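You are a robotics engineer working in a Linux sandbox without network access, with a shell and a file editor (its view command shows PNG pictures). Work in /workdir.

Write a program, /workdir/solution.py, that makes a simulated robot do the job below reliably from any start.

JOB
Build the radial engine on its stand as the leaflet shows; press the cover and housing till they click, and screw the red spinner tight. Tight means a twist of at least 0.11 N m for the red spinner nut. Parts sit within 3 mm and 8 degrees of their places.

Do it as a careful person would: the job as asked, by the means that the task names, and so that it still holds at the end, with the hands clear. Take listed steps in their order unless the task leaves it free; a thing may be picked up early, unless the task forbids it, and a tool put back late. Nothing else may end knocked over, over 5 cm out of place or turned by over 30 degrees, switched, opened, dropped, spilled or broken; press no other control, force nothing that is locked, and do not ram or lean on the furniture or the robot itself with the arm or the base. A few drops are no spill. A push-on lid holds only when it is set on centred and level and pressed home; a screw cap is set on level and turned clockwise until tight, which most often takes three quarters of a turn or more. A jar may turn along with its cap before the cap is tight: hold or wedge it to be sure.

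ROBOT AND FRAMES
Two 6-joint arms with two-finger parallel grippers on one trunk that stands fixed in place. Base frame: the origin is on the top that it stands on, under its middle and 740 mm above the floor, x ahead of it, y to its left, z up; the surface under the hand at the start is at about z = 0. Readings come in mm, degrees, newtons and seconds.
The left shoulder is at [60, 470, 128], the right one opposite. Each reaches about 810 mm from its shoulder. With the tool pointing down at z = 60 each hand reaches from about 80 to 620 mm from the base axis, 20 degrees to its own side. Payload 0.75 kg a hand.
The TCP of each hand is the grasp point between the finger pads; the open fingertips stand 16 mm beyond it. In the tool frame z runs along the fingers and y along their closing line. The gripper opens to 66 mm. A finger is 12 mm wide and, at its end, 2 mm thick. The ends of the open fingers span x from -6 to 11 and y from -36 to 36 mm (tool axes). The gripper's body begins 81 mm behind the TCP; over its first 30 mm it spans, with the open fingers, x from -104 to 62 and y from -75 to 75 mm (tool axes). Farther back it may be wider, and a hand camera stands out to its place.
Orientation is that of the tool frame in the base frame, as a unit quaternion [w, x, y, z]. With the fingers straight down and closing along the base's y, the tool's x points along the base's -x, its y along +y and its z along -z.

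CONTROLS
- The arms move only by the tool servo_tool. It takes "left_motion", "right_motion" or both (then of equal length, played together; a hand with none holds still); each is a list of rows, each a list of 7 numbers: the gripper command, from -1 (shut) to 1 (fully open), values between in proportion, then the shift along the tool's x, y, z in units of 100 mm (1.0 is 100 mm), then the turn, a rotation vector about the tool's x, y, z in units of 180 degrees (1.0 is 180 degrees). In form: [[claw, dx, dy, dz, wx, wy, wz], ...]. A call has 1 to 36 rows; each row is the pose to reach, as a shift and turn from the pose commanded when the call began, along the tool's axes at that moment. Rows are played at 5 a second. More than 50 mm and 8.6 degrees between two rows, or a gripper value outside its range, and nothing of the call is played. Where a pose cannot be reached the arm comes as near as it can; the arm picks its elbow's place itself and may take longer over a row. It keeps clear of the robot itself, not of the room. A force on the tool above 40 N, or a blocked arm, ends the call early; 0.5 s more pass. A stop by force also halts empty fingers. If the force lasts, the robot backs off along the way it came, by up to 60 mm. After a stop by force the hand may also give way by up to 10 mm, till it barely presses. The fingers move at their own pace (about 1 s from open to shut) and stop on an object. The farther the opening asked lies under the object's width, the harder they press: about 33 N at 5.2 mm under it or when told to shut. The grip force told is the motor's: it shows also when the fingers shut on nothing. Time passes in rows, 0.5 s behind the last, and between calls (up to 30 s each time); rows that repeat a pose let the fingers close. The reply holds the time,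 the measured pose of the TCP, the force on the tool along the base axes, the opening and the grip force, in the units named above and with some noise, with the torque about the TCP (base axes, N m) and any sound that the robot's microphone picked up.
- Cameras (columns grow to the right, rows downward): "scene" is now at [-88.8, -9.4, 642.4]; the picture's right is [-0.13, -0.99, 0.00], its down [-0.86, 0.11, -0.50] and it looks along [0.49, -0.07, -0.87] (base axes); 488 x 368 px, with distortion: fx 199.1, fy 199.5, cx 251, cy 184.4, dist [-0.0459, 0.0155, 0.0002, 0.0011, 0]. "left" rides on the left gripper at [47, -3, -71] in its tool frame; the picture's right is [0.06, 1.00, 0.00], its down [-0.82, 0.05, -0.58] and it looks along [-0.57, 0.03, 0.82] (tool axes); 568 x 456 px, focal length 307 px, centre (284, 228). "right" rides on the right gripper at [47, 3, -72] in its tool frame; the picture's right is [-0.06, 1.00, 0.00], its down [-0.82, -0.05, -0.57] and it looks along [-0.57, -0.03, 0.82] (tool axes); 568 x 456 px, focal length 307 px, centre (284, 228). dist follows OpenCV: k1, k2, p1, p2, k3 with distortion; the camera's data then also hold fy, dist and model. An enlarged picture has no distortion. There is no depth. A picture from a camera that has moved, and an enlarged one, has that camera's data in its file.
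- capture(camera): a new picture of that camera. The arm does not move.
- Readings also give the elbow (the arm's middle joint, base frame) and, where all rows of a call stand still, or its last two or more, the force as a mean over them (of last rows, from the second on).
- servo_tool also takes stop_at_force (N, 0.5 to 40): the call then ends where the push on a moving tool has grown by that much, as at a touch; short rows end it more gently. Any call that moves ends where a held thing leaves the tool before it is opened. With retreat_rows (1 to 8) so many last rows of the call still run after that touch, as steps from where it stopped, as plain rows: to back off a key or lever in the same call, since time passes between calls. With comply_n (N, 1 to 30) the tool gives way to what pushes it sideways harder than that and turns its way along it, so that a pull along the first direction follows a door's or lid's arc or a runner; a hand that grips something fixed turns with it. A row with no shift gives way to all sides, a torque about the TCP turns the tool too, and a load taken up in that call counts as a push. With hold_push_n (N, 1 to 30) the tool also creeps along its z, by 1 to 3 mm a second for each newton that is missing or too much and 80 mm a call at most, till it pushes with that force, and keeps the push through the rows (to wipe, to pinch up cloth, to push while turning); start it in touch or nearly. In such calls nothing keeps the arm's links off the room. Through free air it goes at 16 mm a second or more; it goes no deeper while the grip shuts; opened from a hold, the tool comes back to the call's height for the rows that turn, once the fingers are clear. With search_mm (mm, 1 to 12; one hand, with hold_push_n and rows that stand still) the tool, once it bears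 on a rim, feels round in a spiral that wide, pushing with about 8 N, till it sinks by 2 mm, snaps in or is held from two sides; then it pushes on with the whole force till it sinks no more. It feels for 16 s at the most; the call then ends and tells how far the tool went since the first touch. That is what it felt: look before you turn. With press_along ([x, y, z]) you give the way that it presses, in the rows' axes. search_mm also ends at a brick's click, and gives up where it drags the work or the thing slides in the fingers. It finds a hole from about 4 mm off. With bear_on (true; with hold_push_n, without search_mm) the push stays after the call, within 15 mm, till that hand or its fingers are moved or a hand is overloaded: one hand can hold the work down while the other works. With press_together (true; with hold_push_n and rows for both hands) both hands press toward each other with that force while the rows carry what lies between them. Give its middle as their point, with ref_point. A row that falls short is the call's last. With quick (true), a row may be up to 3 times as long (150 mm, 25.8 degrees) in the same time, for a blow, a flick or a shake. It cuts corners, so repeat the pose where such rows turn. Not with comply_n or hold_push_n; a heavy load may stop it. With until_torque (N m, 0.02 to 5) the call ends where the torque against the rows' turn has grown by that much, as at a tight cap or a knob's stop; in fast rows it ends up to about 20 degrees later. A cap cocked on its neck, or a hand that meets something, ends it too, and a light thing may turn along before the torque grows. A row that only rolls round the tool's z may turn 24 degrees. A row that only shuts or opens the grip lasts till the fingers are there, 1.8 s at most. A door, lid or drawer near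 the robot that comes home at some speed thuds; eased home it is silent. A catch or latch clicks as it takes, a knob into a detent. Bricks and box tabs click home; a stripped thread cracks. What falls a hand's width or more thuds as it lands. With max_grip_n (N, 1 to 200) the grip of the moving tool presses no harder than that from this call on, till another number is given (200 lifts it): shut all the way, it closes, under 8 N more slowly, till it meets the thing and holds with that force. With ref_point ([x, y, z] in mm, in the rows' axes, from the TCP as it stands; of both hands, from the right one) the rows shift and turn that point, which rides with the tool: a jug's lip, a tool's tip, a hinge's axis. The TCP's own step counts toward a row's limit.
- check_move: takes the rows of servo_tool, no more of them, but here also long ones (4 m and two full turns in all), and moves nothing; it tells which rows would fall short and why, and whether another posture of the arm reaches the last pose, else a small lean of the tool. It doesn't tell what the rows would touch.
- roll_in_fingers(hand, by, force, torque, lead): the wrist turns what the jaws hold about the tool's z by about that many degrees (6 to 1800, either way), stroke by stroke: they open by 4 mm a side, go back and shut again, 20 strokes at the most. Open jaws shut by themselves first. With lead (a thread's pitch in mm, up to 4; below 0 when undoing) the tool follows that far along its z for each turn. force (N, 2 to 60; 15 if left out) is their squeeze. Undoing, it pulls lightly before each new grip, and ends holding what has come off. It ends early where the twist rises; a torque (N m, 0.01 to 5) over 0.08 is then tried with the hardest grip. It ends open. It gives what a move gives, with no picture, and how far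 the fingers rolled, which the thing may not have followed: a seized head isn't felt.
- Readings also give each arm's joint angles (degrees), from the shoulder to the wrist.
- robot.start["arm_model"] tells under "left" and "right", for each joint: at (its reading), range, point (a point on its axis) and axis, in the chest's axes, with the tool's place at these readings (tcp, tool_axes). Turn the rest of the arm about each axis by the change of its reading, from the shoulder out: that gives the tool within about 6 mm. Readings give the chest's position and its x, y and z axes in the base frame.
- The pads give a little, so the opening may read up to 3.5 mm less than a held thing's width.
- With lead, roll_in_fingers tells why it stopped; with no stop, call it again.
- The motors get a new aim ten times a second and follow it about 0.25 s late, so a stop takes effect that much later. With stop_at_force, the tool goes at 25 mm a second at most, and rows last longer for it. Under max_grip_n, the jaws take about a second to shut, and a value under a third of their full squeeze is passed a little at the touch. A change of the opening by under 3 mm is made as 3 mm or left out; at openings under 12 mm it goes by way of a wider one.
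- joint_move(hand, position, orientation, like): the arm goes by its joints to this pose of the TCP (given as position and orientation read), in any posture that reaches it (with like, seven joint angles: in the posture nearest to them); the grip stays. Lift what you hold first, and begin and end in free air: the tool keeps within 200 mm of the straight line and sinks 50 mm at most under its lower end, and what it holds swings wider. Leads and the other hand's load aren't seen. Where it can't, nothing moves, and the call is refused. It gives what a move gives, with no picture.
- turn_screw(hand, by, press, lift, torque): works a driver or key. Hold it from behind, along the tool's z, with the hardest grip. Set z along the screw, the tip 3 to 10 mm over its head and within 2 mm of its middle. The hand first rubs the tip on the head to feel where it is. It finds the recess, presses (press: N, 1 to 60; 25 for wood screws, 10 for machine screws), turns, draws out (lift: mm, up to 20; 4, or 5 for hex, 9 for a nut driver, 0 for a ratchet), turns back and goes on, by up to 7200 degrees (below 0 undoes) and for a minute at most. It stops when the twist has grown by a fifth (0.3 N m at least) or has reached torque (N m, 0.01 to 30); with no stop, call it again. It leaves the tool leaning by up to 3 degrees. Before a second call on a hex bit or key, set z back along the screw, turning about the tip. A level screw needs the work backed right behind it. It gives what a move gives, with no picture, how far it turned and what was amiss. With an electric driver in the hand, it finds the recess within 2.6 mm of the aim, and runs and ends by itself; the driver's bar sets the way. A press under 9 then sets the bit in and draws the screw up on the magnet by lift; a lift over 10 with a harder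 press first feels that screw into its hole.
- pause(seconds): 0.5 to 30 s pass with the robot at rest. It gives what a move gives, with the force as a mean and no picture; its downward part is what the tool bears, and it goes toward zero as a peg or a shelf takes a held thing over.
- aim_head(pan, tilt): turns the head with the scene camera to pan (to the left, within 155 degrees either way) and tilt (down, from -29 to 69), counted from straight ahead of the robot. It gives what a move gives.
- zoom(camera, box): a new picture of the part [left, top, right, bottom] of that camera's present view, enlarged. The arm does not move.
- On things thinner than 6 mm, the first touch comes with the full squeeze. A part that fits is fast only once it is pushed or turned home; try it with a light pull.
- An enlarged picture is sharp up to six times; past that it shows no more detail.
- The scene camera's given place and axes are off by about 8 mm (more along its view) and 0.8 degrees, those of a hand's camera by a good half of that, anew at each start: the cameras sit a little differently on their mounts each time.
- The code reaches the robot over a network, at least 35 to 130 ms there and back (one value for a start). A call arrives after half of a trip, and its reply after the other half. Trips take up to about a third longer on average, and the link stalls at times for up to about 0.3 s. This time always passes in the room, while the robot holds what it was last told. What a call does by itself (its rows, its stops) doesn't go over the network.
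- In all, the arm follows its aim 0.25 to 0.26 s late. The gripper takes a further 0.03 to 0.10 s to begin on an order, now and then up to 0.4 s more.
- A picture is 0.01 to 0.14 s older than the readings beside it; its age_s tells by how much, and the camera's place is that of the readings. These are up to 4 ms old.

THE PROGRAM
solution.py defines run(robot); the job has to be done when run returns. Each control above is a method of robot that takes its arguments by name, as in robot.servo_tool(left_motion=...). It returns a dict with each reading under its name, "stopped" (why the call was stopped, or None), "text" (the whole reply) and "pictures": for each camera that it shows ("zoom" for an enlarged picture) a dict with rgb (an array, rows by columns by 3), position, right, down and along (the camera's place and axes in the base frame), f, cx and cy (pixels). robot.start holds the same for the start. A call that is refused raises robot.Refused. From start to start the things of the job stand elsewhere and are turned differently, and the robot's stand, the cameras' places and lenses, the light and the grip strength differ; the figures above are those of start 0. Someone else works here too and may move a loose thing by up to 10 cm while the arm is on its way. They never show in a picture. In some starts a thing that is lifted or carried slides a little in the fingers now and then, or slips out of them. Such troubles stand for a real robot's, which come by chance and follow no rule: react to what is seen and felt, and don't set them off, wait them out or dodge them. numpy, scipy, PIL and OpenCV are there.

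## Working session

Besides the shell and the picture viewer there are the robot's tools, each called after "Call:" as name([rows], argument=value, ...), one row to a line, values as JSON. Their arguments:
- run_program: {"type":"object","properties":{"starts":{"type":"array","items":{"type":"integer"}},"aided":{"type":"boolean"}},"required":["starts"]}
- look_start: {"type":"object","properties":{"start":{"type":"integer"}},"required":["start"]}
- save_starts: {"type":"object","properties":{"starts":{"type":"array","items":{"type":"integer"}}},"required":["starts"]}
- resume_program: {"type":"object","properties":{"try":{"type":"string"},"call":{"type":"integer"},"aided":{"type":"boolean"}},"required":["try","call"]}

Start 0 reads:
t: 0.0
left_position: [291.1, 201.7, 285.7]
left_orientation: [-0.007, 0.002, 1.0, 0.008]
left_contact_force: [0.5, 0.5, -0.3]
left_moment: [0.01, -0.02, 0.01]
left_grip_width: 66.0
left_grip_force: 0.1
left_joint angles: [49.2, 0.9, 0.0, 77.9, 0.1, 102.4, 49.0]
left_elbow: [101.9, 421.1, 427.0]
right_position: [286.2, -19.3, 234.1]
right_orientation: [-0.006, -0.005, 1.0, -0.011]
right_contact_force: [-0.9, -1.0, -1.1]
right_moment: [0.0, 0.0, 0.01]
right_grip_width: 66.0
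right_grip_force: 0.1
right_joint angles: [63.3, 36.5, 0.0, 34.1, 0.1, 110.8, 62.7]
right_elbow: [162.1, -268.0, 334.0]
chest position: [-0.0, -0.1, 128.0]
chest axes: [[1.0, 0.0, 0.0], [0.0, 1.0, 0.0], [0.0, 0.0, 1.0]]
head pan, tilt: [-7.6, 60.0]
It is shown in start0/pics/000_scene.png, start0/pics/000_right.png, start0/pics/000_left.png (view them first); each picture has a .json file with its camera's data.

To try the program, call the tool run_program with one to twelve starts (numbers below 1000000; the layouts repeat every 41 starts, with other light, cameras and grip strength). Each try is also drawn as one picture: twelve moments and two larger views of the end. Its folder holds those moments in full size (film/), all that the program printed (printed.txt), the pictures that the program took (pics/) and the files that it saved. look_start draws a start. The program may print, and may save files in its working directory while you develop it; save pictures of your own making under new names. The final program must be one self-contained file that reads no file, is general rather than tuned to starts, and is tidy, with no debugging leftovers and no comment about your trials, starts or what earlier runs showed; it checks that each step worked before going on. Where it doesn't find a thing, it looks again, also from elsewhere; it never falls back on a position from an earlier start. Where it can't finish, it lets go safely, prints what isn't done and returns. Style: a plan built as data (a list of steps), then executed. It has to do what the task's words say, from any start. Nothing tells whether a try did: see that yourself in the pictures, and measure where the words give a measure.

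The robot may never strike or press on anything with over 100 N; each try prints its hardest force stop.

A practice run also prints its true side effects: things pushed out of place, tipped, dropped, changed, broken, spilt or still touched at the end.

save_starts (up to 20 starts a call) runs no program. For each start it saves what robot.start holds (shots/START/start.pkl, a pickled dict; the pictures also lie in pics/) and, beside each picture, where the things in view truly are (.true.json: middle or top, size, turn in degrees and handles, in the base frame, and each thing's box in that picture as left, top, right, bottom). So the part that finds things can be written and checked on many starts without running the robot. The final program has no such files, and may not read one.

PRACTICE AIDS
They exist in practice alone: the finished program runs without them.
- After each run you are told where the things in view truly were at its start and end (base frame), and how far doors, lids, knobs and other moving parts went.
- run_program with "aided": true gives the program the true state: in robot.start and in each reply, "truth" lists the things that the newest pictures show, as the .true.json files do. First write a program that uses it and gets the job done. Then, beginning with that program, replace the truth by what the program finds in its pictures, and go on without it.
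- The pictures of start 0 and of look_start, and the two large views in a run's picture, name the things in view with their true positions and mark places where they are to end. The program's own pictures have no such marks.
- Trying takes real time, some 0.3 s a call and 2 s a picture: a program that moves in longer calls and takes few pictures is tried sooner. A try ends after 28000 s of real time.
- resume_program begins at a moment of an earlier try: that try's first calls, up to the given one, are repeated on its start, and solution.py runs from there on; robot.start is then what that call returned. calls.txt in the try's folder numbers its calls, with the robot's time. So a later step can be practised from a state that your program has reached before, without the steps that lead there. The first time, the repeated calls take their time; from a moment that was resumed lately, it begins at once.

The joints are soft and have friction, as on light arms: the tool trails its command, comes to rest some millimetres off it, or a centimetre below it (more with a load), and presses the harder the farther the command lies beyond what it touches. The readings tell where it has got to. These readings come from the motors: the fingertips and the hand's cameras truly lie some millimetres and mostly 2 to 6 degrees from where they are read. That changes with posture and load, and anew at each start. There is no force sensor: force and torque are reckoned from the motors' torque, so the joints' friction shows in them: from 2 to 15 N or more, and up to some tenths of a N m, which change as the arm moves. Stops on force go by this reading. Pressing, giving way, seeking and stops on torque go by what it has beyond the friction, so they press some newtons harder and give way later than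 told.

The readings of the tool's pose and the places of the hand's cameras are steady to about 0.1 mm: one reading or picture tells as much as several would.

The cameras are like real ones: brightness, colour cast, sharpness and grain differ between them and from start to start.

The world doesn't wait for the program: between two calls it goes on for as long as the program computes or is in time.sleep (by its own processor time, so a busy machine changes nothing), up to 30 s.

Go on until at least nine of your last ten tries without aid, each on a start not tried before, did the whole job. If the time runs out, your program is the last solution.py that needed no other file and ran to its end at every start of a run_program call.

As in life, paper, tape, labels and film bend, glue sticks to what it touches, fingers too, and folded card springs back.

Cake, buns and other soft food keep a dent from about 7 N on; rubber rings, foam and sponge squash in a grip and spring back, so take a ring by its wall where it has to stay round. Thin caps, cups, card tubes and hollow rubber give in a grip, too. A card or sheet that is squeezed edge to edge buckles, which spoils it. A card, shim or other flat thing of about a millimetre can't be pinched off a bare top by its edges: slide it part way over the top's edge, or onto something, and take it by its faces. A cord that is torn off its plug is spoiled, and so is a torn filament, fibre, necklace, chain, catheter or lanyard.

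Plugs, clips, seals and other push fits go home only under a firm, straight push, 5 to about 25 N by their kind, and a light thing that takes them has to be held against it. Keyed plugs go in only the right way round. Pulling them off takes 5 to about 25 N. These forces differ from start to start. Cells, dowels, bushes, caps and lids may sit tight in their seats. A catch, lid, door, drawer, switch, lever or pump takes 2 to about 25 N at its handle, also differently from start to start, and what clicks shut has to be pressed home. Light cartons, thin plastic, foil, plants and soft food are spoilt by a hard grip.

```bash
cd /workdir; ls -laR . | head -50; nproc; free -g; python3 -c "import sys, numpy, scipy, cv2, PIL; print(sys.version, numpy.__version__, scipy.__version__, cv2.__version__, PIL.__version__)"; for f in start0/pics/*.json; do echo $f; cat $f; echo; done
```

```text
.:
total 16
drwxr-xr-x  4 agent agent 4096 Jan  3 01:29 .
drwxr-xr-x 22 root  root  4096 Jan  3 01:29 ..
drwxr-xr-x  2 agent agent 4096 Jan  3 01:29 pics
drwxr-xr-x  3 agent agent 4096 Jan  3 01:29 start0

./pics:
total 8
drwxr-xr-x 2 agent agent 4096 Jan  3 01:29 .
drwxr-xr-x 4 agent agent 4096 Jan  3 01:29 ..

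./start0:
total 12
drwxr-xr-x 3 agent agent 4096 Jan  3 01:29 .
drwxr-xr-x 4 agent agent 4096 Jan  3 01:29 ..
drwxr-xr-x 2 agent agent 4096 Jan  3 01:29 pics

./start0/pics:
total 928
drwxr-xr-x 2 agent agent   4096 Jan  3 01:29 .
drwxr-xr-x 3 agent agent   4096 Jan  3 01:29 ..
-rw-r--r-- 1 agent agent    194 Jan  1  1970 000_left.json
-rw-r--r-- 1 agent agent 324106 Jan  1  1970 000_left.png
-rw-r--r-- 1 agent agent    196 Jan  1  1970 000_right.json
-rw-r--r-- 1 agent agent 334003 Jan  1  1970 000_right.png
-rw-r--r-- 1 agent agent    271 Jan  1  1970 000_scene.json
-rw-r--r-- 1 agent agent 265255 Jan  1  1970 000_scene.png
2
               total        used        free      shared  buff/cache   available
Mem:               3           0           3           0           0           3
Swap:              0           0           0
3.13.15 (main, Aug  5 2026, 12:25:43) [GCC 15.3.0] 2.3.5 1.16.1 4.12.0 12.3.0
start0/pics/000_left.json
{"position": [243.6, 198.0, 357.7], "right": [-0.0555, 0.9983, 0.016], "down": [0.8246, 0.0368, 0.5647], "along": [0.5631, 0.0445, -0.8252], "f": 307.4, "cx": 284.0, "cy": 228.0, "age_s": 0.041}
start0/pics/000_right.json
{"position": [239.7, -15.4, 306.1], "right": [0.0496, 0.9985, -0.0217], "down": [0.8241, -0.0287, 0.5656], "along": [0.5642, -0.046, -0.8244], "f": 307.4, "cx": 284.0, "cy": 228.0, "age_s": 0.028}
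start0/pics/000_scene.json
{"position": [-88.8, -9.4, 642.4], "right": [-0.132, -0.9913, 0.0], "down": [-0.8588, 0.1144, -0.4994], "along": [0.495, -0.0659, -0.8664], "f": 199.1, "cx": 251.0, "cy": 184.4, "fy": 199.5, "dist": [-0.0459, 0.0155, 0.0002, 0.0011, 0], "model": "radial", "age_s": 0.048}
```

View /workdir/start0/pics/000_scene.png

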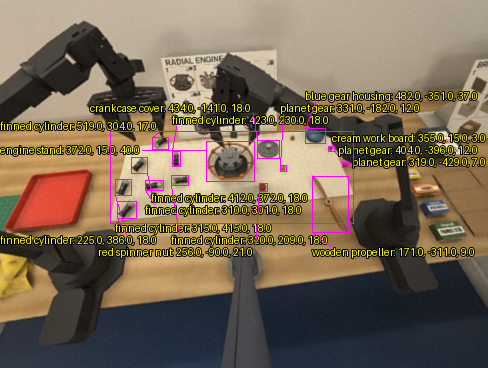

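View /workdir/start0/pics/000_right.png

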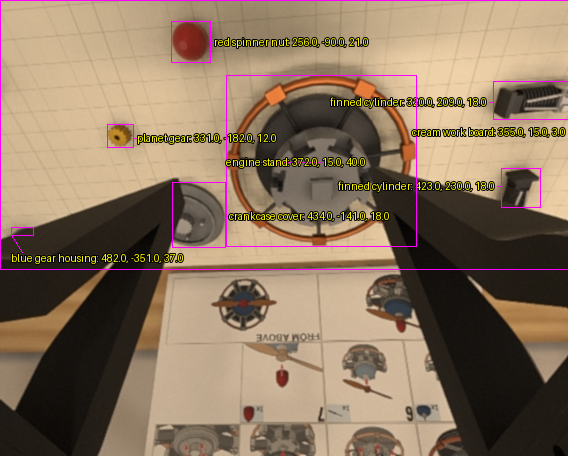

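View /workdir/start0/pics/000_left.png

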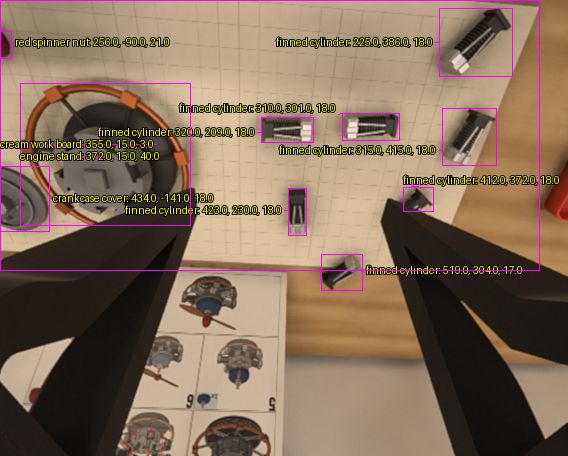

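Call:
save_starts(starts=[0,1,2,3,4,5,6,7,8,9,10,11,12,13,14,15,16,17,18,19])

```text
shots/0: start.pkl, pics/000_scene.true.json, pics/000_right.true.json, pics/000_left.true.json
shots/1: start.pkl, pics/000_scene.true.json, pics/000_right.true.json, pics/000_left.true.json
shots/2: start.pkl, pics/000_scene.true.json, pics/000_right.true.json, pics/000_left.true.json
shots/3: start.pkl, pics/000_scene.true.json, pics/000_right.true.json, pics/000_left.true.json
shots/4: start.pkl, pics/000_scene.true.json, pics/000_right.true.json, pics/000_left.true.json
shots/5: start.pkl, pics/000_scene.true.json, pics/000_right.true.json, pics/000_left.true.json
shots/6: start.pkl, pics/000_scene.true.json, pics/000_right.true.json, pics/000_left.true.json
shots/7: start.pkl, pics/000_scene.true.json, pics/000_right.true.json, pics/000_left.true.json
shots/8: start.pkl, pics/000_scene.true.json, pics/000_right.true.json, pics/000_left.true.json
shots/9: start.pkl, pics/000_scene.true.json, pics/000_right.true.json, pics/000_left.true.json
shots/10: start.pkl, pics/000_scene.true.json, pics/000_right.true.json, pics/000_left.true.json
shots/11: start.pkl, pics/000_scene.true.json, pics/000_right.true.json, pics/000_left.true.json
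shots/12: start.pkl, pics/000_scene.true.json, pics/000_right.true.json, pics/000_left.true.json
shots/13: start.pkl, pics/000_scene.true.json, pics/000_right.true.json, pics/000_left.true.json
shots/14: start.pkl, pics/000_scene.true.json, pics/000_right.true.json, pics/000_left.true.json
shots/15: start.pkl, pics/000_scene.true.json, pics/000_right.true.json, pics/000_left.true.json
shots/16: start.pkl, pics/000_scene.true.json, pics/000_right.true.json, pics/000_left.true.json
shots/17: start.pkl, pics/000_scene.true.json, pics/000_right.true.json, pics/000_left.true.json
shots/18: start.pkl, pics/000_scene.true.json, pics/000_right.true.json, pics/000_left.true.json
shots/19: start.pkl, pics/000_scene.true.json, pics/000_right.true.json, pics/000_left.true.json
```

```bash
cd /workdir; ls -R shots | head -30; cat shots/0/pics/*scene.true.json; python3 - <<'E'
import pickle
d=pickle.load(open('shots/0/start.pkl','rb'))
for k,v in d.items():
    if k=='pictures':
        for c,p in v.items(): print(c,{a:(b.shape if hasattr(b,'shape') else b) for a,b in p.items()})
    else: print(k,':',v)
E
```

```text
shots:
0
1
10
11
12
13
14
15
16
17
18
19
2
3
4
5
6
7
8
9

shots/0:
pics
start.pkl

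shots/0/pics:
000_left.json
000_left.png
000_left.true.json
{"time_s": 0.0, "things": [{"name": "finned cylinder", "centre": [412.0, 372.0, 18.0], "size": [56.0, 22.0, 25.0], "yaw": -37.0, "tilt": 0, "foot_top_z": [5.0, 30.0], "box": [131, 157, 147, 173]}, {"name": "finned cylinder", "centre": [519.0, 304.0, 17.0], "size": [56.0, 22.0, 25.0], "yaw": 137.0, "tilt": 0, "foot_top_z": [5.0, 30.0], "box": [152, 137, 168, 149]}, {"name": "finned cylinder", "centre": [423.0, 230.0, 18.0], "size": [56.0, 22.0, 25.0], "yaw": 6.0, "tilt": 0, "foot_top_z": [5.0, 30.0], "box": [172, 151, 180, 166]}, {"name": "finned cylinder", "centre": [315.0, 415.0, 18.0], "size": [56.0, 22.0, 25.0], "yaw": -14.0, "tilt": 0, "foot_top_z": [5.0, 30.0], "box": [115, 179, 131, 195]}, {"name": "finned cylinder", "centre": [310.0, 301.0, 18.0], "size": [56.0, 22.0, 25.0], "yaw": -84.0, "tilt": 0, "foot_top_z": [5.0, 30.0], "box": [145, 180, 163, 190]}, {"name": "finned cylinder", "centre": [320.0, 209.0, 18.0], "size": [56.0, 22.0, 25.0], "yaw": 93.0, "tilt": 0, "foot_top_z": [5.0, 30.0], "box": [171, 175, 188, 185]}, {"name": "finned cylinder", "centre": [225.0, 386.0, 18.0], "size": [56.0, 22.0, 25.0], "yaw": -36.0, "tilt": 0, "foot_top_z": [5.0, 30.0], "box": [117, 201, 136, 218]}, {"name": "planet gear", "centre": [331.0, -182.0, 12.0], "size": [19.0, 18.0, 13.0], "yaw": -91.0, "tilt": 0, "foot_top_z": [5.0, 18.0], "box": [280, 165, 286, 171]}, {"name": "planet gear", "centre": [319.0, -429.0, 7.0], "size": [19.0, 18.0, 13.0], "yaw": 159.0, "tilt": 0, "foot_top_z": [0.0, 13.0], "box": [342, 162, 348, 167]}, {"name": "planet gear", "centre": [404.0, -396.0, 12.0], "size": [19.0, 18.0, 13.0], "yaw": -107.0, "tilt": 0, "foot_top_z": [5.0, 18.0], "box": [328, 146, 334, 151]}, {"name": "wooden propeller",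 "centre": [171.0, -311.0, 9.0], "size": [228.0, 26.0, 14.0], "yaw": -166.0, "tilt": 10, "foot_top_z": [-5.0, 23.0], "box": [312, 176, 348, 232]}, {"name": "crankcase cover", "centre": [434.0, -141.0, 18.0], "size": [90.0, 90.0, 25.0], "yaw": -2.0, "tilt": 0, "foot_top_z": [5.0, 30.0], "box": [257, 140, 279, 158]}, {"name": "blue gear housing", "centre": [482.0, -351.0, 37.0], "size": [79.0, 79.0, 63.0], "yaw": 112.0, "tilt": 0, "foot_top_z": [5.0, 68.0], "box": [305, 128, 325, 143]}, {"name": "red spinner nut", "centre": [256.0, -90.0, 21.0], "size": [28.0, 28.0, 31.0], "yaw": 94.0, "tilt": 0, "foot_top_z": [5.0, 36.0], "box": [259, 183, 267, 191]}, {"name": "engine stand", "centre": [372.0, 15.0, 40.0], "size": [177.0, 173.0, 69.0], "yaw": -90.0, "tilt": 0, "foot_top_z": [5.0, 74.0], "box": [206, 141, 254, 181]}, {"name": "cream work board", "centre": [355.0, 15.0, 3.0], "size": [860.0, 330.0, 5.0], "yaw": -90.0, "tilt": 0, "foot_top_z": [0.0, 5.0], "box": [110, 131, 353, 223]}]}stopped : None
text : t: 0.0
left_position: [291.1, 201.7, 285.7]
left_orientation: [-0.007, 0.002, 1.0, 0.008]
left_contact_force: [0.5, 0.5, -0.3]
left_moment: [0.01, -0.02, 0.01]
left_grip_width: 66.0
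left_grip_force: 0.1
left_joint angles: [49.2, 0.9, 0.0, 77.9, 0.1, 102.4, 49.0]
left_elbow: [101.9, 421.1, 427.0]
right_position: [286.2, -19.3, 234.1]
right_orientation: [-0.006, -0.005, 1.0, -0.011]
right_contact_force: [-0.9, -1.0, -1.1]
right_moment: [0.0, 0.0, 0.01]
right_grip_width: 66.0
right_grip_force: 0.1
right_joint angles: [63.3, 36.5, 0.0, 34.1, 0.1, 110.8, 62.7]
right_elbow: [162.1, -268.0, 334.0]
chest position: [-0.0, -0.1, 128.0]
chest axes: [[1.0, 0.0, 0.0], [0.0, 1.0, 0.0], [0.0, 0.0, 1.0]]
head pan, tilt: [-7.6, 60.0]
t : 0.0
left_position : [291.1, 201.7, 285.7]
left_orientation : [-0.007, 0.002, 1.0, 0.008]
left_contact_force : [0.5, 0.5, -0.3]
left_moment : [0.01, -0.02, 0.01]
left_grip_width : 66.0
left_grip_force : 0.1
left_joint angles : [49.2, 0.9, 0.0, 77.9, 0.1, 102.4, 49.0]
left_elbow : [101.9, 421.1, 427.0]
right_position : [286.2, -19.3, 234.1]
right_orientation : [-0.006, -0.005, 1.0, -0.011]
right_contact_force : [-0.9, -1.0, -1.1]
right_moment : [0.0, 0.0, 0.01]
right_grip_width : 66.0
right_grip_force : 0.1
right_joint angles : [63.3, 36.5, 0.0, 34.1, 0.1, 110.8, 62.7]
right_elbow : [162.1, -268.0, 334.0]
chest position : [-0.0, -0.1, 128.0]
chest axes : [[1.0, 0.0, 0.0], [0.0, 1.0, 0.0], [0.0, 0.0, 1.0]]
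head pan, tilt : [-7.6, 60.0]
scene {'position': (3,), 'right': (3,), 'down': (3,), 'along': (3,), 'f': 199.1, 'cx': 251.0, 'cy': 184.4, 'fy': 199.5, 'dist': (5,), 'model': 'radial', 'age_s': 0.048, 'rgb': (368, 488, 3)}
right {'position': (3,), 'right': (3,), 'down': (3,), 'along': (3,), 'f': 307.4, 'cx': 284.0, 'cy': 228.0, 'age_s': 0.028, 'rgb': (456, 568, 3)}
left {'position': (3,), 'right': (3,), 'down': (3,), 'along': (3,), 'f': 307.4, 'cx': 284.0, 'cy': 228.0, 'age_s': 0.041, 'rgb': (456, 568, 3)}
arm_model : {'left': {'at': [49.22, 0.87, 0.0, 77.88, 0.07, 102.44, 48.98], 'range': [[-175.0, 175.0], [-104.0, 70.0], [0.0, 0.0], [2.0, 178.0], [-175.0, 175.0], [-105.0, 126.0], [-175.0, 175.0]], 'point': [[60.0, 470.0, -48.0], [60.0, 470.0, 0.0], [60.0, 470.0, 0.0], [101.9, 421.5, 299.1], [230.0, 272.9, 338.1], [294.0, 198.7, 357.6], [292.5, 200.2, 252.9]], 'axis': [[0.0, 0.0, -1.0], [0.7572, 0.6532, 0.0], [0.0, 0.0, 0.0], [0.7572, 0.6532, 0.0], [-0.6406, 0.7427, -0.1951], [0.7574, 0.653, -0.0012], [0.0145, -0.0149, 0.9998]], 'slides': [False, False, False, False, False, False, False], 'tcp': [291.2, 201.7, 157.9], 'tool_axes': [[-0.9999, 0.0036, 0.0138], [0.0038, 0.9999, 0.0149], [-0.0137, 0.0149, -0.9998]]}, 'right': {'at': [63.3, 36.48, 0.0, 34.1, 0.14, 110.85, 62.71], 'range': [[-175.0, 175.0], [-104.0, 70.0], [0.0, 0.0], [2.0, 178.0], [-175.0, 175.0], [-105.0, 126.0], [-175.0, 175.0]], 'point': [[60.0, -470.0, -48.0], [60.0, -470.0, 0.0], [60.0, -470.0, 0.0], [161.7, -267.9, 205.8], [246.4, -99.4, 272.3], [288.8, -15.1, 305.6], [287.4, -17.3, 200.9]], 'axis': [[0.0, 0.0, 1.0], [-0.8934, 0.4493, 0.0], [0.0, 0.0, 0.0], [-0.8934, 0.4493, 0.0], [0.4238, 0.8426, 0.3324], [-0.8937, 0.4486, 0.0024], [-0.0133, -0.0213, -0.9997]], 'slides': [False, False, False, False, False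, False, False], 'tcp': [286.2, -19.4, 105.9], 'tool_axes': [[-0.9999, -0.0101, 0.0128], [-0.0104, 0.9997, -0.0212], [-0.0125, -0.0213, -0.9997]]}}
```

```bash
cd /workdir; python3 - <<'E'
from PIL import Image
W=Image.new('RGB',(488*4,368*3))
for i in range(12):
    W.paste(Image.open(f'shots/{i}/pics/000_scene.png'),((i%4)*488,(i//4)*368))
W.save('m.png')
import json,pickle
for i in range(20):
    t=json.load(open(f'shots/{i}/pics/000_scene.true.json'))['things']
    d=pickle.load(open(f'shots/{i}/start.pkl','rb'))
    print(i,d['left_position'],d['right_position'],d['head pan, tilt'],d['pictures']['scene']['position'],d['pictures']['scene']['f'],d['pictures']['left']['f'],d['pictures']['left']['rgb'].shape, d['chest position'],d['arm_model']['left']['point'][1])
    print('   ',' | '.join(f"{x['name'].split()[-1][:4]} {x['centre'][0]:.0f},{x['centre'][1]:.0f},{x['centre'][2]:.0f} y{x['yaw']:.0f} t{x['tilt']}" for x in t))
E
```

```text
0 [291.1, 201.7, 285.7] [286.2, -19.3, 234.1] [-7.6, 60.0] [-88.8  -9.4 642.4] 199.1 307.4 (456, 568, 3) [-0.0, -0.1, 128.0] [60.0, 470.0, 0.0]
    cyli 412,372,18 y-37 t0 | cyli 519,304,17 y137 t0 | cyli 423,230,18 y6 t0 | cyli 315,415,18 y-14 t0 | cyli 310,301,18 y-84 t0 | cyli 320,209,18 y93 t0 | cyli 225,386,18 y-36 t0 | gear 331,-182,12 y-91 t0 | gear 319,-429,7 y159 t0 | gear 404,-396,12 y-107 t0 | prop 171,-311,9 y-166 t10 | cove 434,-141,18 y-2 t0 | hous 482,-351,37 y112 t0 | nut 256,-90,21 y94 t0 | stan 372,15,40 y-90 t0 | boar 355,15,3 y-90 t0
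1 [425.5, 345.8, 236.0] [278.5, -69.3, 279.3] [-3.1, 59.7] [-87.8  -4.  642.9] 266.7 307.4 (456, 568, 3) [-0.1, 0.1, 127.9] [60.0, 470.0, 0.0]
    cyli 472,289,18 y92 t0 | cyli 421,304,18 y-54 t0 | cyli 491,121,18 y111 t0 | cyli 509,403,17 y176 t0 | cyli 390,388,18 y76 t0 | cyli 398,163,18 y144 t0 | cyli 198,255,18 y-84 t0 | gear 363,-116,12 y-69 t0 | gear 410,-427,7 y-31 t0 | gear 484,-253,12 y129 t0 | gear 368,-412,12 y-74 t0 | prop 219,-228,12 y-41 t0 | cove 464,-156,18 y84 t0 | hous 502,-362,37 y135 t0 | nut 219,72,21 y-23 t0 | stan 372,15,40 y-90 t0
2 [320.9, 269.0, 289.3] [342.0, -81.7, 256.6] [-1.1, 50.4] [-76.7  -1.6 655.4] 214.1 307.4 (456, 568, 3) [-0.1, 0.3, 128.0] [60.0, 470.0, 0.0]
    cyli 517,390,17 y165 t0 | cyli 437,355,18 y93 t0 | cyli 436,231,18 y-16 t0 | cyli 471,284,18 y-25 t0 | cyli 325,306,18 y59 t0 | cyli 387,171,18 y-47 t0 | cyli 245,377,18 y38 t0 | gear 484,-105,12 y-162 t0 | gear 516,-236,12 y149 t0 | gear 350,-405,12 y-73 t0 | prop 212,-173,12 y-40 t0 | cove 445,-190,18 y-90 t0 | hous 438,-427,35 y80 t6 | nut 194,-5,21 y106 t0 | stan 372,15,40 y-90 t0 | boar 355,15,3 y-90 t0
3 [297.4, 295.2, 289.8] [385.3, -632.0, 223.8] [-0.6, 54.3] [-81.1  -0.8 649.9] 272.2 307.4 (456, 568, 3) [0.1, 0.0, 127.9] [60.0, 470.0, 0.0]
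    cyli 330,456,16 y-57 t7 | cyli 462,324,18 y-105 t0 | cyli 354,238,18 y157 t0 | cyli 473,448,17 y89 t10 | cyli 528,329,16 y76 t6 | cyli 342,149,18 y-123 t0 | cyli 222,312,18 y75 t0 | gear 481,54,12 y84 t0 | gear 525,-371,10 y-108 t24 | gear 323,-399,12 y138 t0 | gear 323,-243,12 y-125 t0 | prop 176,-316,7 y-91 t0 | cove 420,-198,18 y-117 t0 | hous 427,-344,37 y-101 t0 | nut 277,250,21 y-138 t0 | pack 309,-655,14 y-90 t0
4 [367.2, 324.7, 236.2] [343.1, -75.5, 234.2] [-3.5, 59.4] [-87.4  -4.4 643.3] 257.3 307.4 (456, 568, 3) [-0.1, 0.0, 127.9] [60.0, 470.0, 0.0]
    cyli 538,364,16 y163 t6 | cyli 508,436,17 y108 t0 | cyli 413,204,18 y-143 t0 | cyli 382,363,18 y-166 t0 | cyli 331,286,18 y-18 t0 | cyli 341,172,18 y73 t0 | cyli 243,363,18 y142 t0 | gear 344,-107,12 y-44 t0 | gear 485,-283,12 y-131 t0 | gear 381,-337,12 y159 t0 | gear 343,-394,12 y-96 t0 | prop 244,-371,12 y84 t0 | cove 445,-190,18 y-90 t0 | hous 499,-369,37 y-123 t0 | nut 213,264,21 y-16 t0 | stan 372,15,40 y-90 t0
5 [339.7, 243.8, 235.8] [285.8, -29.1, 233.5] [3.9, 55.9] [-83.2   5.2 647.8] 216.0 307.4 (456, 568, 3) [0.1, 0.1, 128.1] [60.0, 470.0, 0.0]
    cyli 456,349,18 y71 t0 | cyli 318,259,18 y-85 t0 | cyli 483,205,18 y122 t0 | cyli 376,274,18 y112 t0 | cyli 524,356,17 y-129 t11 | cyli 415,173,18 y-90 t0 | cyli 303,415,18 y-24 t0 | gear 379,141,12 y167 t0 | gear 402,-404,12 y-151 t0 | gear 326,-255,12 y-136 t0 | gear 448,-272,12 y160 t0 | prop 242,-64,12 y-85 t0 | cove 367,-157,18 y-47 t0 | hous 481,-401,37 y163 t0 | nut 132,72,16 y-69 t0 | stan 372,15,40 y-90 t0
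6 [285.5, 210.2, 316.9] [347.9, -46.1, 234.2] [8.3, 58.9] [-86.7  10.7 642.4] 200.5 307.4 (456, 568, 3) [-0.0, 0.1, 128.0] [60.0, 470.0, 0.0]
    cyli 501,333,18 y-122 t0 | cyli 359,426,18 y-48 t0 | cyli 463,183,18 y-84 t0 | cyli 358,298,18 y119 t0 | cyli 489,453,16 y138 t7 | cyli 394,181,18 y2 t0 | cyli 280,429,18 y101 t0 | gear 485,76,12 y-135 t0 | gear 524,-275,10 y-116 t28 | gear 315,-301,12 y-63 t0 | prop 236,-181,12 y21 t0 | cove 440,-166,18 y39 t0 | hous 412,-311,37 y149 t0 | nut 203,128,21 y106 t0 | stan 372,15,40 y-90 t0 | boar 355,15,3 y-90 t0
7 [350.4, 227.7, 235.7] [339.5, -91.7, 234.8] [-2.9, 54.6] [-81.5  -3.9 649.6] 212.6 307.4 (456, 568, 3) [0.0, -0.0, 127.9] [60.0, 470.0, 0.0]
    cyli 528,323,16 y54 t7 | cyli 501,458,16 y-76 t7 | cyli 469,151,18 y-33 t0 | cyli 340,453,16 y143 t7 | cyli 423,361,18 y-174 t0 | cyli 385,159,18 y-108 t0 | cyli 250,144,18 y150 t0 | gear 504,-48,12 y-136 t0 | gear 389,-260,12 y6 t0 | gear 372,-344,12 y52 t0 | gear 351,-398,12 y-172 t0 | prop 189,-264,12 y127 t9 | cove 445,-190,18 y-90 t0 | hous 528,-327,36 y-117 t6 | nut 226,263,21 y-26 t0 | stan 372,15,40 y-90 t0
8 [268.1, 232.5, 326.0] [349.6, -40.4, 237.8] [-2.9, 55.5] [-82.6  -3.8 648.3] 251.6 307.4 (456, 568, 3) [0.1, 0.1, 128.1] [60.0, 470.0, 0.0]
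    cyli 493,461,16 y-66 t7 | cyli 315,293,18 y46 t0 | cyli 448,171,18 y22 t0 | cyli 354,420,18 y25 t0 | cyli 583,384,13 y-134 t0 | cyli 497,109,18 y-91 t0 | cyli 70,174,13 y-131 t0 | gear 330,172,12 y17 t0 | gear 359,-384,12 y-154 t0 | gear 533,-244,7 y73 t0 | gear 312,-349,12 y124 t0 | prop 197,-212,12 y-58 t0 | cove 430,-205,18 y-179 t0 | hous 455,-404,37 y-131 t0 | nut 249,105,21 y-154 t0 | stan 372,15,40 y-90 t0
9 [327.7, 259.9, 236.2] [345.3, -66.2, 233.6] [2.9, 60.3] [-88.6   3.7 642.1] 230.0 307.4 (456, 568, 3) [0.2, 0.1, 128.0] [60.0, 470.0, 0.0]
    cyli 314,447,17 y137 t14 | cyli 499,288,18 y26 t0 | cyli 453,163,18 y-13 t0 | cyli 346,366,18 y125 t0 | cyli 452,409,18 y-15 t0 | cyli 452,226,18 y-26 t0 | cyli 311,210,18 y-148 t0 | gear 336,-130,12 y31 t0 | gear 364,-391,12 y108 t0 | gear 348,-264,12 y-90 t0 | gear 396,-344,12 y-171 t0 | prop 205,-229,12 y-23 t0 | cove 445,-190,18 y-90 t0 | hous 503,-313,37 y-21 t0 | nut 184,-42,19 y-153 t20 | stan 372,15,40 y-90 t0
10 [320.3, 148.6, 235.8] [338.4, -94.4, 235.1] [-4.7, 56.8] [-84.3  -6.1 646.6] 250.8 307.4 (456, 568, 3) [0.1, 0.0, 127.9] [60.0, 470.0, 0.0]
    cyli 465,292,18 y180 t0 | cyli 504,421,18 y-43 t0 | cyli 496,206,18 y93 t0 | cyli 428,383,18 y139 t0 | cyli 326,243,18 y-115 t0 | cyli 402,180,18 y74 t0 | cyli 199,148,18 y-151 t1 | gear 460,-109,12 y86 t0 | gear 312,-402,12 y112 t0 | gear 452,-401,12 y127 t0 | gear 527,-262,9 y-157 t21 | prop 227,-374,12 y-107 t0 | cove 445,-190,18 y-90 t0 | hous 340,-239,37 y86 t0 | nut 225,383,21 y86 t0 | stan 372,15,40 y-90 t0
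11 [316.1, 157.8, 235.7] [335.5, -103.9, 234.6] [2.9, 61.0] [-89.5   3.7 641.2] 256.5 307.4 (456, 568, 3) [-0.1, -0.0, 128.1] [60.0, 470.0, 0.0]
    cyli 517,438,17 y-90 t0 | cyli 312,269,18 y54 t0 | cyli 327,189,18 y-107 t0 | cyli 462,297,18 y-39 t0 | cyli 454,423,18 y111 t0 | cyli 395,199,18 y-169 t0 | cyli 236,237,18 y135 t0 | gear 326,-160,12 y-46 t0 | gear 519,-341,12 y62 t0 | gear 339,-404,12 y43 t0 | gear 532,-301,7 y-71 t0 | prop 180,-21,10 y-67 t15 | cove 439,-210,18 y22 t0 | hous 429,-422,36 y-9 t7 | nut 236,457,18 y-75 t13 | stan 372,15,40 y-90 t0
12 [354.5, 221.6, 235.8] [341.4, -82.9, 234.4] [-2.2, 63.1] [-92.2  -2.5 638.7] 214.3 307.4 (456, 568, 3) [0.0, -0.1, 128.0] [60.0, 470.0, 0.0]
    cyli 442,267,18 y-16 t0 | cyli 504,378,18 y-173 t0 | cyli 457,159,18 y-60 t0 | cyli 324,457,13 y2 t0 | cyli 404,331,18 y18 t0 | cyli 330,212,18 y-136 t0 | cyli 243,91,18 y-103 t0 | gear 317,-118,12 y44 t0 | gear 360,-378,12 y38 t0 | gear 415,-422,9 y69 t21 | gear 417,-382,12 y-83 t0 | prop 197,-255,12 y-116 t0 | cove 463,-149,18 y78 t0 | hous 429,-272,37 y-104 t0 | nut 230,-59,21 y25 t0 | stan 372,15,40 y-90 t0
13 [331.2, 312.2, 313.9] [379.9, -642.0, 223.5] [-2.3, 53.6] [-80.3  -3.2 651. ] 262.5 307.4 (456, 568, 3) [0.0, 0.0, 127.9] [60.0, 470.0, 0.0]
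    cyli 447,347,18 y-93 t0 | cyli 507,321,18 y82 t0 | cyli 365,-128,18 y-102 t0 | cyli 387,454,15 y0 t17 | cyli 327,300,18 y-26 t0 | cyli 383,159,18 y65 t0 | cyli 277,417,18 y-146 t0 | gear 493,-31,12 y63 t0 | gear 314,-201,12 y8 t0 | gear 476,-402,12 y51 t0 | gear 462,-350,12 y-4 t0 | prop 181,-259,10 y84 t15 | cove 445,-190,18 y-90 t0 | hous 377,-428,35 y18 t6 | nut 230,-89,21 y-76 t0 | pack 309,-655,14 y-90 t0
14 [330.8, 325.0, 270.0] [344.3, -67.6, 234.5] [-0.5, 52.8] [-79.4  -0.7 652. ] 226.6 307.4 (456, 568, 3) [0.0, 0.2, 127.8] [60.0, 470.0, 0.0]
    cyli 430,447,17 y-146 t10 | cyli 330,261,18 y178 t0 | cyli 446,139,18 y149 t0 | cyli 341,333,18 y96 t0 | cyli 497,414,18 y77 t0 | cyli 417,217,18 y151 t0 | cyli 304,423,18 y151 t0 | gear 441,-107,12 y69 t0 | gear 328,-273,12 y54 t0 | gear 402,-361,12 y-21 t0 | gear 387,-295,12 y-12 t0 | prop 210,-275,12 y-62 t0 | cove 445,-190,18 y-90 t0 | hous 478,-371,37 y158 t0 | nut 195,93,21 y-55 t0 | stan 372,15,40 y-90 t0
15 [300.9, 186.7, 260.7] [345.6, -62.5, 234.0] [0.0, 57.0] [-84.4   0.  646.3] 199.3 307.4 (456, 568, 3) [0.1, 0.3, 128.0] [60.0, 470.0, 0.0]
    cyli 380,371,18 y45 t0 | cyli 331,308,18 y-5 t0 | cyli 484,198,18 y175 t0 | cyli 513,385,17 y167 t0 | cyli 330,253,18 y92 t0 | cyli 349,169,18 y92 t0 | cyli 210,98,18 y107 t0 | gear 334,-99,12 y119 t0 | gear 349,-284,12 y-126 t0 | gear 403,-320,12 y159 t0 | gear 447,-400,12 y-23 t0 | prop 193,-260,12 y-20 t0 | cove 435,-170,18 y119 t0 | hous 336,-425,36 y-81 t6 | nut 157,95,16 y-105 t0 | stan 372,15,40 y-90 t0
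16 [289.4, 204.1, 284.3] [285.7, -22.1, 234.5] [-2.1, 57.4] [-84.9  -2.7 645.8] 256.7 307.4 (456, 568, 3) [0.1, -0.1, 127.9] [60.0, 470.0, 0.0]
    cyli 362,439,18 y-177 t0 | cyli 493,392,18 y-104 t0 | cyli 423,177,18 y8 t0 | cyli 475,268,18 y94 t0 | cyli 322,360,18 y-110 t0 | cyli 347,151,18 y-126 t0 | cyli 239,378,18 y-69 t0 | gear 351,-202,12 y-12 t0 | gear 313,-266,12 y147 t0 | gear 527,-282,9 y-49 t21 | gear 398,-249,12 y-85 t0 | prop 186,-189,11 y-87 t20 | cove 434,-145,18 y19 t0 | hous 440,-409,37 y124 t0 | nut 116,236,16 y-146 t0 | stan 372,15,40 y-90 t0
17 [342.7, 354.9, 266.2] [394.3, -470.6, 201.9] [6.2, 54.5] [-81.7   8.5 649.7] 243.2 307.4 (456, 568, 3) [-0.1, -0.0, 128.0] [60.0, 470.0, 0.0]
    cyli 350,464,16 y-87 t6 | cyli 533,318,15 y99 t18 | cyli 451,222,18 y-52 t0 | cyli 461,453,16 y119 t8 | cyli 431,370,18 y-66 t0 | cyli 362,182,18 y171 t0 | cyli 227,454,16 y-97 t8 | gear 356,-189,12 y-177 t0 | gear 333,-427,7 y169 t0 | gear 372,-413,12 y-148 t0 | gear 316,-267,12 y-111 t0 | prop 220,-37,12 y-85 t0 | cove 445,-190,18 y-90 t0 | hous 425,-323,37 y28 t0 | nut 208,240,21 y168 t0 | pack 309,-655,14 y-90 t0
18 [348.9, 230.0, 236.4] [346.7, -54.8, 233.5] [-1.3, 58.2] [-85.8  -1.6 644.8] 221.2 307.4 (456, 568, 3) [0.0, 0.1, 127.9] [60.0, 470.0, 0.0]
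    cyli 520,266,17 y-47 t16 | cyli 512,425,18 y87 t0 | cyli 487,-11,18 y-79 t0 | cyli 398,275,18 y-29 t0 | cyli 443,354,18 y43 t0 | cyli 417,209,18 y-14 t0 | cyli 218,399,18 y129 t0 | gear 363,-98,12 y86 t0 | gear 527,-275,9 y-155 t21 | gear 371,-392,12 y-100 t0 | gear 526,-376,10 y24 t22 | prop 247,-334,12 y71 t0 | cove 440,-204,18 y13 t0 | hous 445,-320,37 y-90 t0 | nut 253,14,21 y19 t0 | stan 372,15,40 y-90 t0
19 [429.3, 348.7, 235.5] [394.2, -469.5, 201.7] [1.0, 59.7] [-87.8   1.2 642.8] 223.7 307.4 (456, 568, 3) [-0.1, 0.1, 128.0] [60.0, 470.0, 0.0]
    cyli 422,458,16 y-99 t7 | cyli 499,358,18 y139 t0 | cyli 454,157,18 y91 t0 | cyli 535,436,16 y-178 t7 | cyli 317,308,18 y-22 t0 | cyli 343,221,18 y158 t0 | cyli 263,420,18 y162 t0 | gear 495,87,12 y95 t0 | gear 531,-300,7 y139 t0 | gear 472,-295,12 y-159 t0 | gear 370,-376,12 y8 t0 | prop 181,-253,11 y1 t5 | cove 445,-190,18 y-90 t0 | hous 494,-385,37 y53 t0 | nut 299,-110,21 y-148 t0 | pack 309,-655,14 y-90 t0
```

View /workdir/m.png

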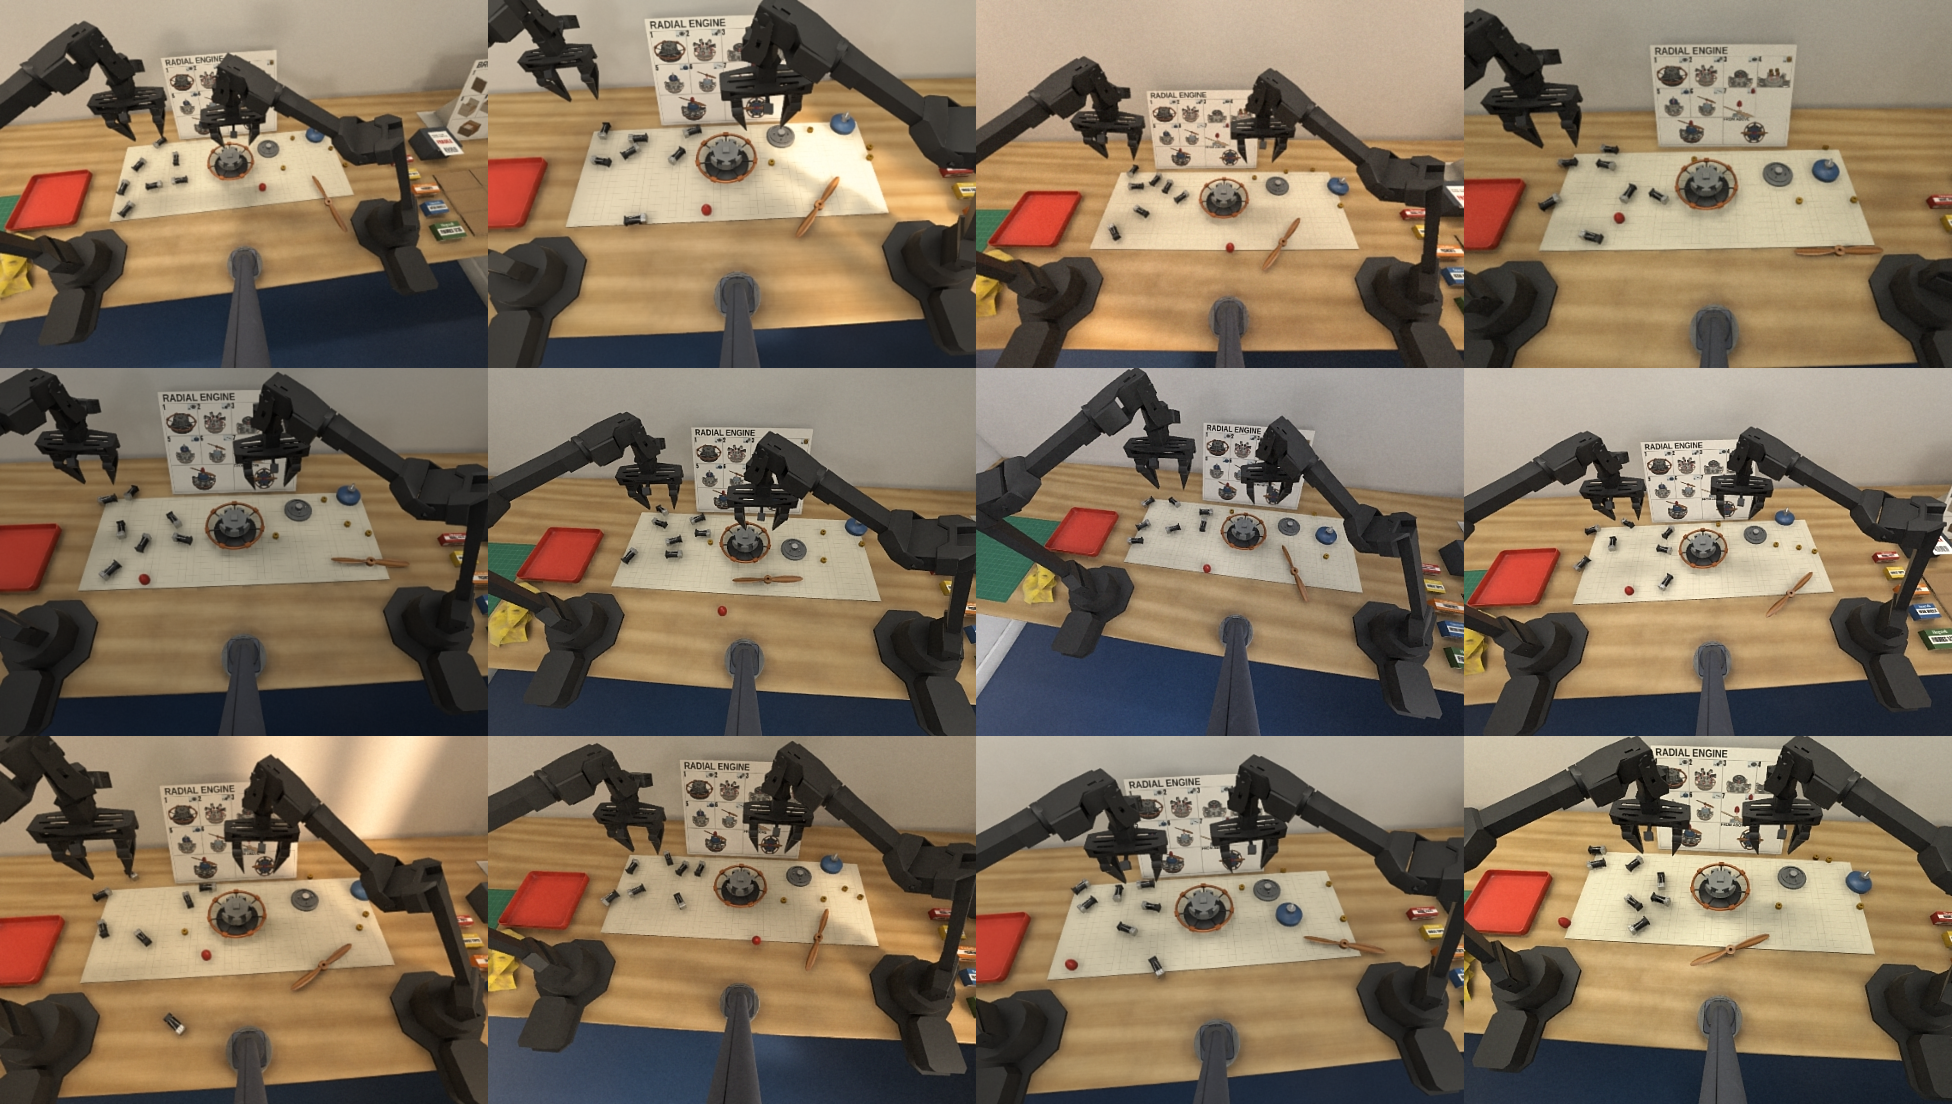

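```bash
cd /workdir; mkdir -p dev; cat > dev/base.py <<'E'
import numpy as np, cv2, pickle, time
from scipy.spatial.transform import Rotation as Rot

def quat_R(q):
    return Rot.from_quat([q[1], q[2], q[3], q[0]]).as_matrix()
def R_quat(R):
    x, y, z, w = Rot.from_matrix(R).as_quat()
    return [w, x, y, z]
def Rz(d): return Rot.from_euler('z', d, degrees=True).as_matrix()
def Ry(d): return Rot.from_euler('y', d, degrees=True).as_matrix()
def Rx(d): return Rot.from_euler('x', d, degrees=True).as_matrix()
DOWN = np.diag([-1., 1., -1.])

class Arm:
    def __init__(s, robot, hand):
        s.robot, s.hand = robot, hand
        s.update(robot.start)
        s.cp, s.cR = s.p.copy(), s.R.copy()
        s.claw = 1.0
    def update(s, r):
        s.r = r
        s.p = np.array(r[s.hand + '_position'], float)
        s.R = quat_R(r[s.hand + '_orientation'])
        s.f = np.array(r[s.hand + '_contact_force'], float)
        s.w = r[s.hand + '_grip_width']
        s.q = np.array(r[s.hand + '_joint angles'], float)
    def go(s, p=None, R=None, claw=None, step=40., rstep=8., hold=0, **kw):
        p = s.cp.copy() if p is None else np.array(p, float)
        R = s.cR.copy() if R is None else R
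        if claw is not None: s.claw = claw
        while True:
            d = s.cR.T @ (p - s.cp)
            w = Rot.from_matrix(s.cR.T @ R).as_rotvec(degrees=True)
            n = max(1, int(np.ceil(max(np.linalg.norm(d) / step, np.linalg.norm(w) / rstep))))
            m = min(n, 36 - hold)
            rows = [[s.claw, *(d * k / n / 100), *(w * k / n / 180)] for k in range(1, m + 1)]
            if m == n: rows += [rows[-1]] * hold
            r = s.robot.servo_tool(**{s.hand + '_motion': [[float(x) for x in row] for row in rows]}, **kw)
            s.cp = s.cp + s.cR @ d * m / n
            s.cR = s.cR @ Rot.from_rotvec(w * m / n, degrees=True).as_matrix()
            s.update(r)
            if r['stopped'] or m == n: return r
E
cat > dev/e1.py <<'E'
def run(robot):
    L, R = Arm(robot, 'left'), Arm(robot, 'right')
    r = L.go([300, 330, 250], DOWN); print(r['text']); print(r.keys()); print(r['pictures'].keys())
    r = R.go([300, -330, 250], DOWN); print(r['text'])
    r = robot.aim_head(pan=0, tilt=40); print(r['text'])
    r = robot.capture(camera='scene'); print(r['text'])
    pic = r['pictures']['scene']
    def proj(pic, P):
        d = np.array(P) - pic['position']
        return pic['cx'] + pic['f'] * d @ pic['right'] / (d @ pic['along']), pic['cy'] + pic['f'] * d @ pic['down'] / (d @ pic['along'])
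    u, v = proj(pic, [580, 15, 130])
    r = robot.zoom(camera='scene', box=[u - 65, v - 50, u + 65, v + 50]); print(r['text'])
    r = R.go([400, 15, 260], DOWN @ Ry(35)); print(r['text'])
    r = robot.capture(camera='right'); print(r['text'])
    r = R.go([300, 15, 200], DOWN @ Ry(35)); print(r['text'])
    r = robot.capture(camera='right'); print(r['text'])
    r = R.go([300, 15, 200], DOWN @ Ry(-35)); print(r['text'])
    r = robot.capture(camera='right'); print(r['text'])
E
cat dev/base.py dev/e1.py > solution.py
```

```text
(no output)
```

Call:
run_program(starts=[0], aided=true)

```text
start 0: the program ran to its end; ended at 10 s after 11 calls; force stops 0; side effects: none; picture: runs/002_start0/film.png
truly, at the start (base frame, mm): finned cylinder middle [412.0, 372.0, 18.0], turned -37.0 degrees; finned cylinder middle [519.0, 304.0, 17.0], turned 137.0 degrees; finned cylinder middle [423.0, 230.0, 18.0], turned 6.0 degrees; finned cylinder middle [315.0, 415.0, 18.0], turned -14.0 degrees; finned cylinder middle [310.0, 301.0, 18.0], turned -84.0 degrees; finned cylinder middle [320.0, 209.0, 18.0], turned 93.0 degrees; finned cylinder middle [225.0, 386.0, 18.0], turned -36.0 degrees; planet gear middle [331.0, -182.0, 12.0], turned -91.0 degrees; planet gear middle [319.0, -429.0, 7.0], turned 159.0 degrees; planet gear middle [404.0, -396.0, 12.0], turned -107.0 degrees; wooden propeller middle [171.0, -311.0, 9.0], turned -166.0 degrees; crankcase cover middle [434.0, -141.0, 18.0], turned -2.0 degrees; blue gear housing middle [482.0, -351.0, 37.0], turned 112.0 degrees; red spinner nut middle [256.0, -90.0, 21.0], turned 94.0 degrees; engine stand middle [372.0, 15.0, 40.0], turned -90.0 degrees; cream work board middle [355.0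, 15.0, 3.0], turned -90.0 degrees
truly, at the end (base frame, mm): finned cylinder middle [412.0, 372.0, 18.0], turned -37.0 degrees; finned cylinder middle [519.0, 304.0, 17.0], turned 137.0 degrees; finned cylinder middle [423.0, 230.0, 18.0], turned 6.0 degrees; finned cylinder middle [315.0, 415.0, 18.0], turned -14.0 degrees; finned cylinder middle [310.0, 301.0, 18.0], turned -84.0 degrees; finned cylinder middle [320.0, 209.0, 18.0], turned 93.0 degrees; finned cylinder middle [225.0, 386.0, 18.0], turned -36.0 degrees; planet gear middle [477.0, -252.0, 12.0], turned -108.0 degrees; planet gear middle [404.0, -396.0, 12.0], turned -107.0 degrees; wooden propeller middle [171.0, -311.0, 9.0], turned -166.0 degrees; crankcase cover middle [434.0, -141.0, 18.0], turned -2.0 degrees; blue gear housing middle [482.0, -351.0, 37.0], turned 112.0 degrees; red spinner nut middle [256.0, -90.0, 21.0], turned 94.0 degrees; engine stand middle [372.0, 15.0, 40.0], turned -90.0 degrees; cream work board middle [355.0, 15.0, 3.0], turned -90.0 degrees; radial engine leaflet middle [630.0, 15.0, 133.0], turned -90.0 degrees
t_orientation: [-0.002, -0.002, 1.0, -0.001]
left_contact_force: [5.5, -4.7, 3.6]
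left_moment: [0.07, 0.04, 0.1]
left_grip_width: 66.0
left_grip_force: 0.1
left_joint angles: [30.4, -14.7, 0.0, 101.7, 0.2, 93.2, 30.5]
left_elbow: [44.0, 480.0, 432.9]
right_position: [360.5, -126.8, 257.2]
right_orientation: [-0.181, 0.0, 0.983, 0.005]
right_contact_force: [-12.0, -12.3, -7.6]
right_moment: [0.04, -0.1, 0.06]
right_grip_width: 66.0
right_grip_force: 0.0
right_joint angles: [42.6, 36.1, 0.0, 32.7, 17.8, 125.3, 51.0]
right_elbow: [226.0, -318.0, 335.0]
right hand out of reach, approached as far as the arm can: row 6 (row 6: joint 5 at its end (1 is at the shoulder); short by 25.0 mm and 2.0 degrees)
right joints allow a turn about the tool's z of: [120.0, -220.0]
chest position: [-0.0, -0.1, 128.0]
chest axes: [[1.0, 0.0, 0.0], [0.0, 1.0, 0.0], [0.0, 0.0, 1.0]]
head pan, tilt: [0.1, 40.0]
taken
t: 7.9
left_position: [301.5, 327.8, 249.7]
left_orientation: [-0.002, -0.002, 1.0, -0.001]
left_contact_force: [5.1, -4.4, 4.0]
left_moment: [0.07, 0.05, 0.14]
left_grip_width: 66.0
left_grip_force: 0.1
left_joint angles: [30.4, -14.7, 0.0, 101.7, 0.2, 93.2, 30.5]
left_elbow: [44.2, 478.9, 433.2]
right_position: [280.8, -123.0, 170.9]
right_orientation: [-0.185, -0.001, 0.983, 0.001]
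right_contact_force: [8.4, 8.4, 1.1]
right_moment: [0.0, 0.0, 0.07]
right_grip_width: 66.0
right_grip_force: 0.0
right_joint angles: [49.8, 19.6, 0.0, 76.9, 16.3, 97.4, 49.8]
right_elbow: [161.0, -350.0, 391.1]
right joints allow a turn about the tool's z of: [120.0, -220.0]
chest position: [-0.0, -0.1, 128.0]
chest axes: [[1.0, 0.0, 0.0], [0.0, 1.0, 0.0], [0.0, 0.0, 1.0]]
head pan, tilt: [0.1, 40.0]
taken
t: 10.3
left_position: [301.5, 327.8, 249.7]
left_orientation: [-0.002, -0.002, 1.0, -0.001]
left_contact_force: [5.5, -3.5, 3.2]
left_moment: [0.08, 0.07, 0.12]
left_grip_width: 66.0
left_grip_force: 0.0
left_joint angles: [30.4, -14.7, 0.0, 101.7, 0.2, 93.2, 30.5]
left_elbow: [44.2, 478.9, 433.2]
right_position: [275.6, -124.0, 174.7]
right_orientation: [0.413, 0.004, 0.911, 0.004]
right_contact_force: [2.4, 3.1, 1.1]
right_moment: [0.0, 0.12, 0.1]
right_grip_width: 66.0
right_grip_force: 0.1
right_joint angles: [79.3, 3.1, 0.0, 110.1, -53.4, 66.9, 102.2]
right_elbow: [74.2, -396.2, 423.9]
right joints allow a turn about the tool's z of: [70.0, -270.0]
chest position: [-0.0, -0.1, 128.0]
chest axes: [[1.0, 0.0, 0.0], [0.0, 1.0, 0.0], [0.0, 0.0, 1.0]]
head pan, tilt: [0.1, 40.0]
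taken
```

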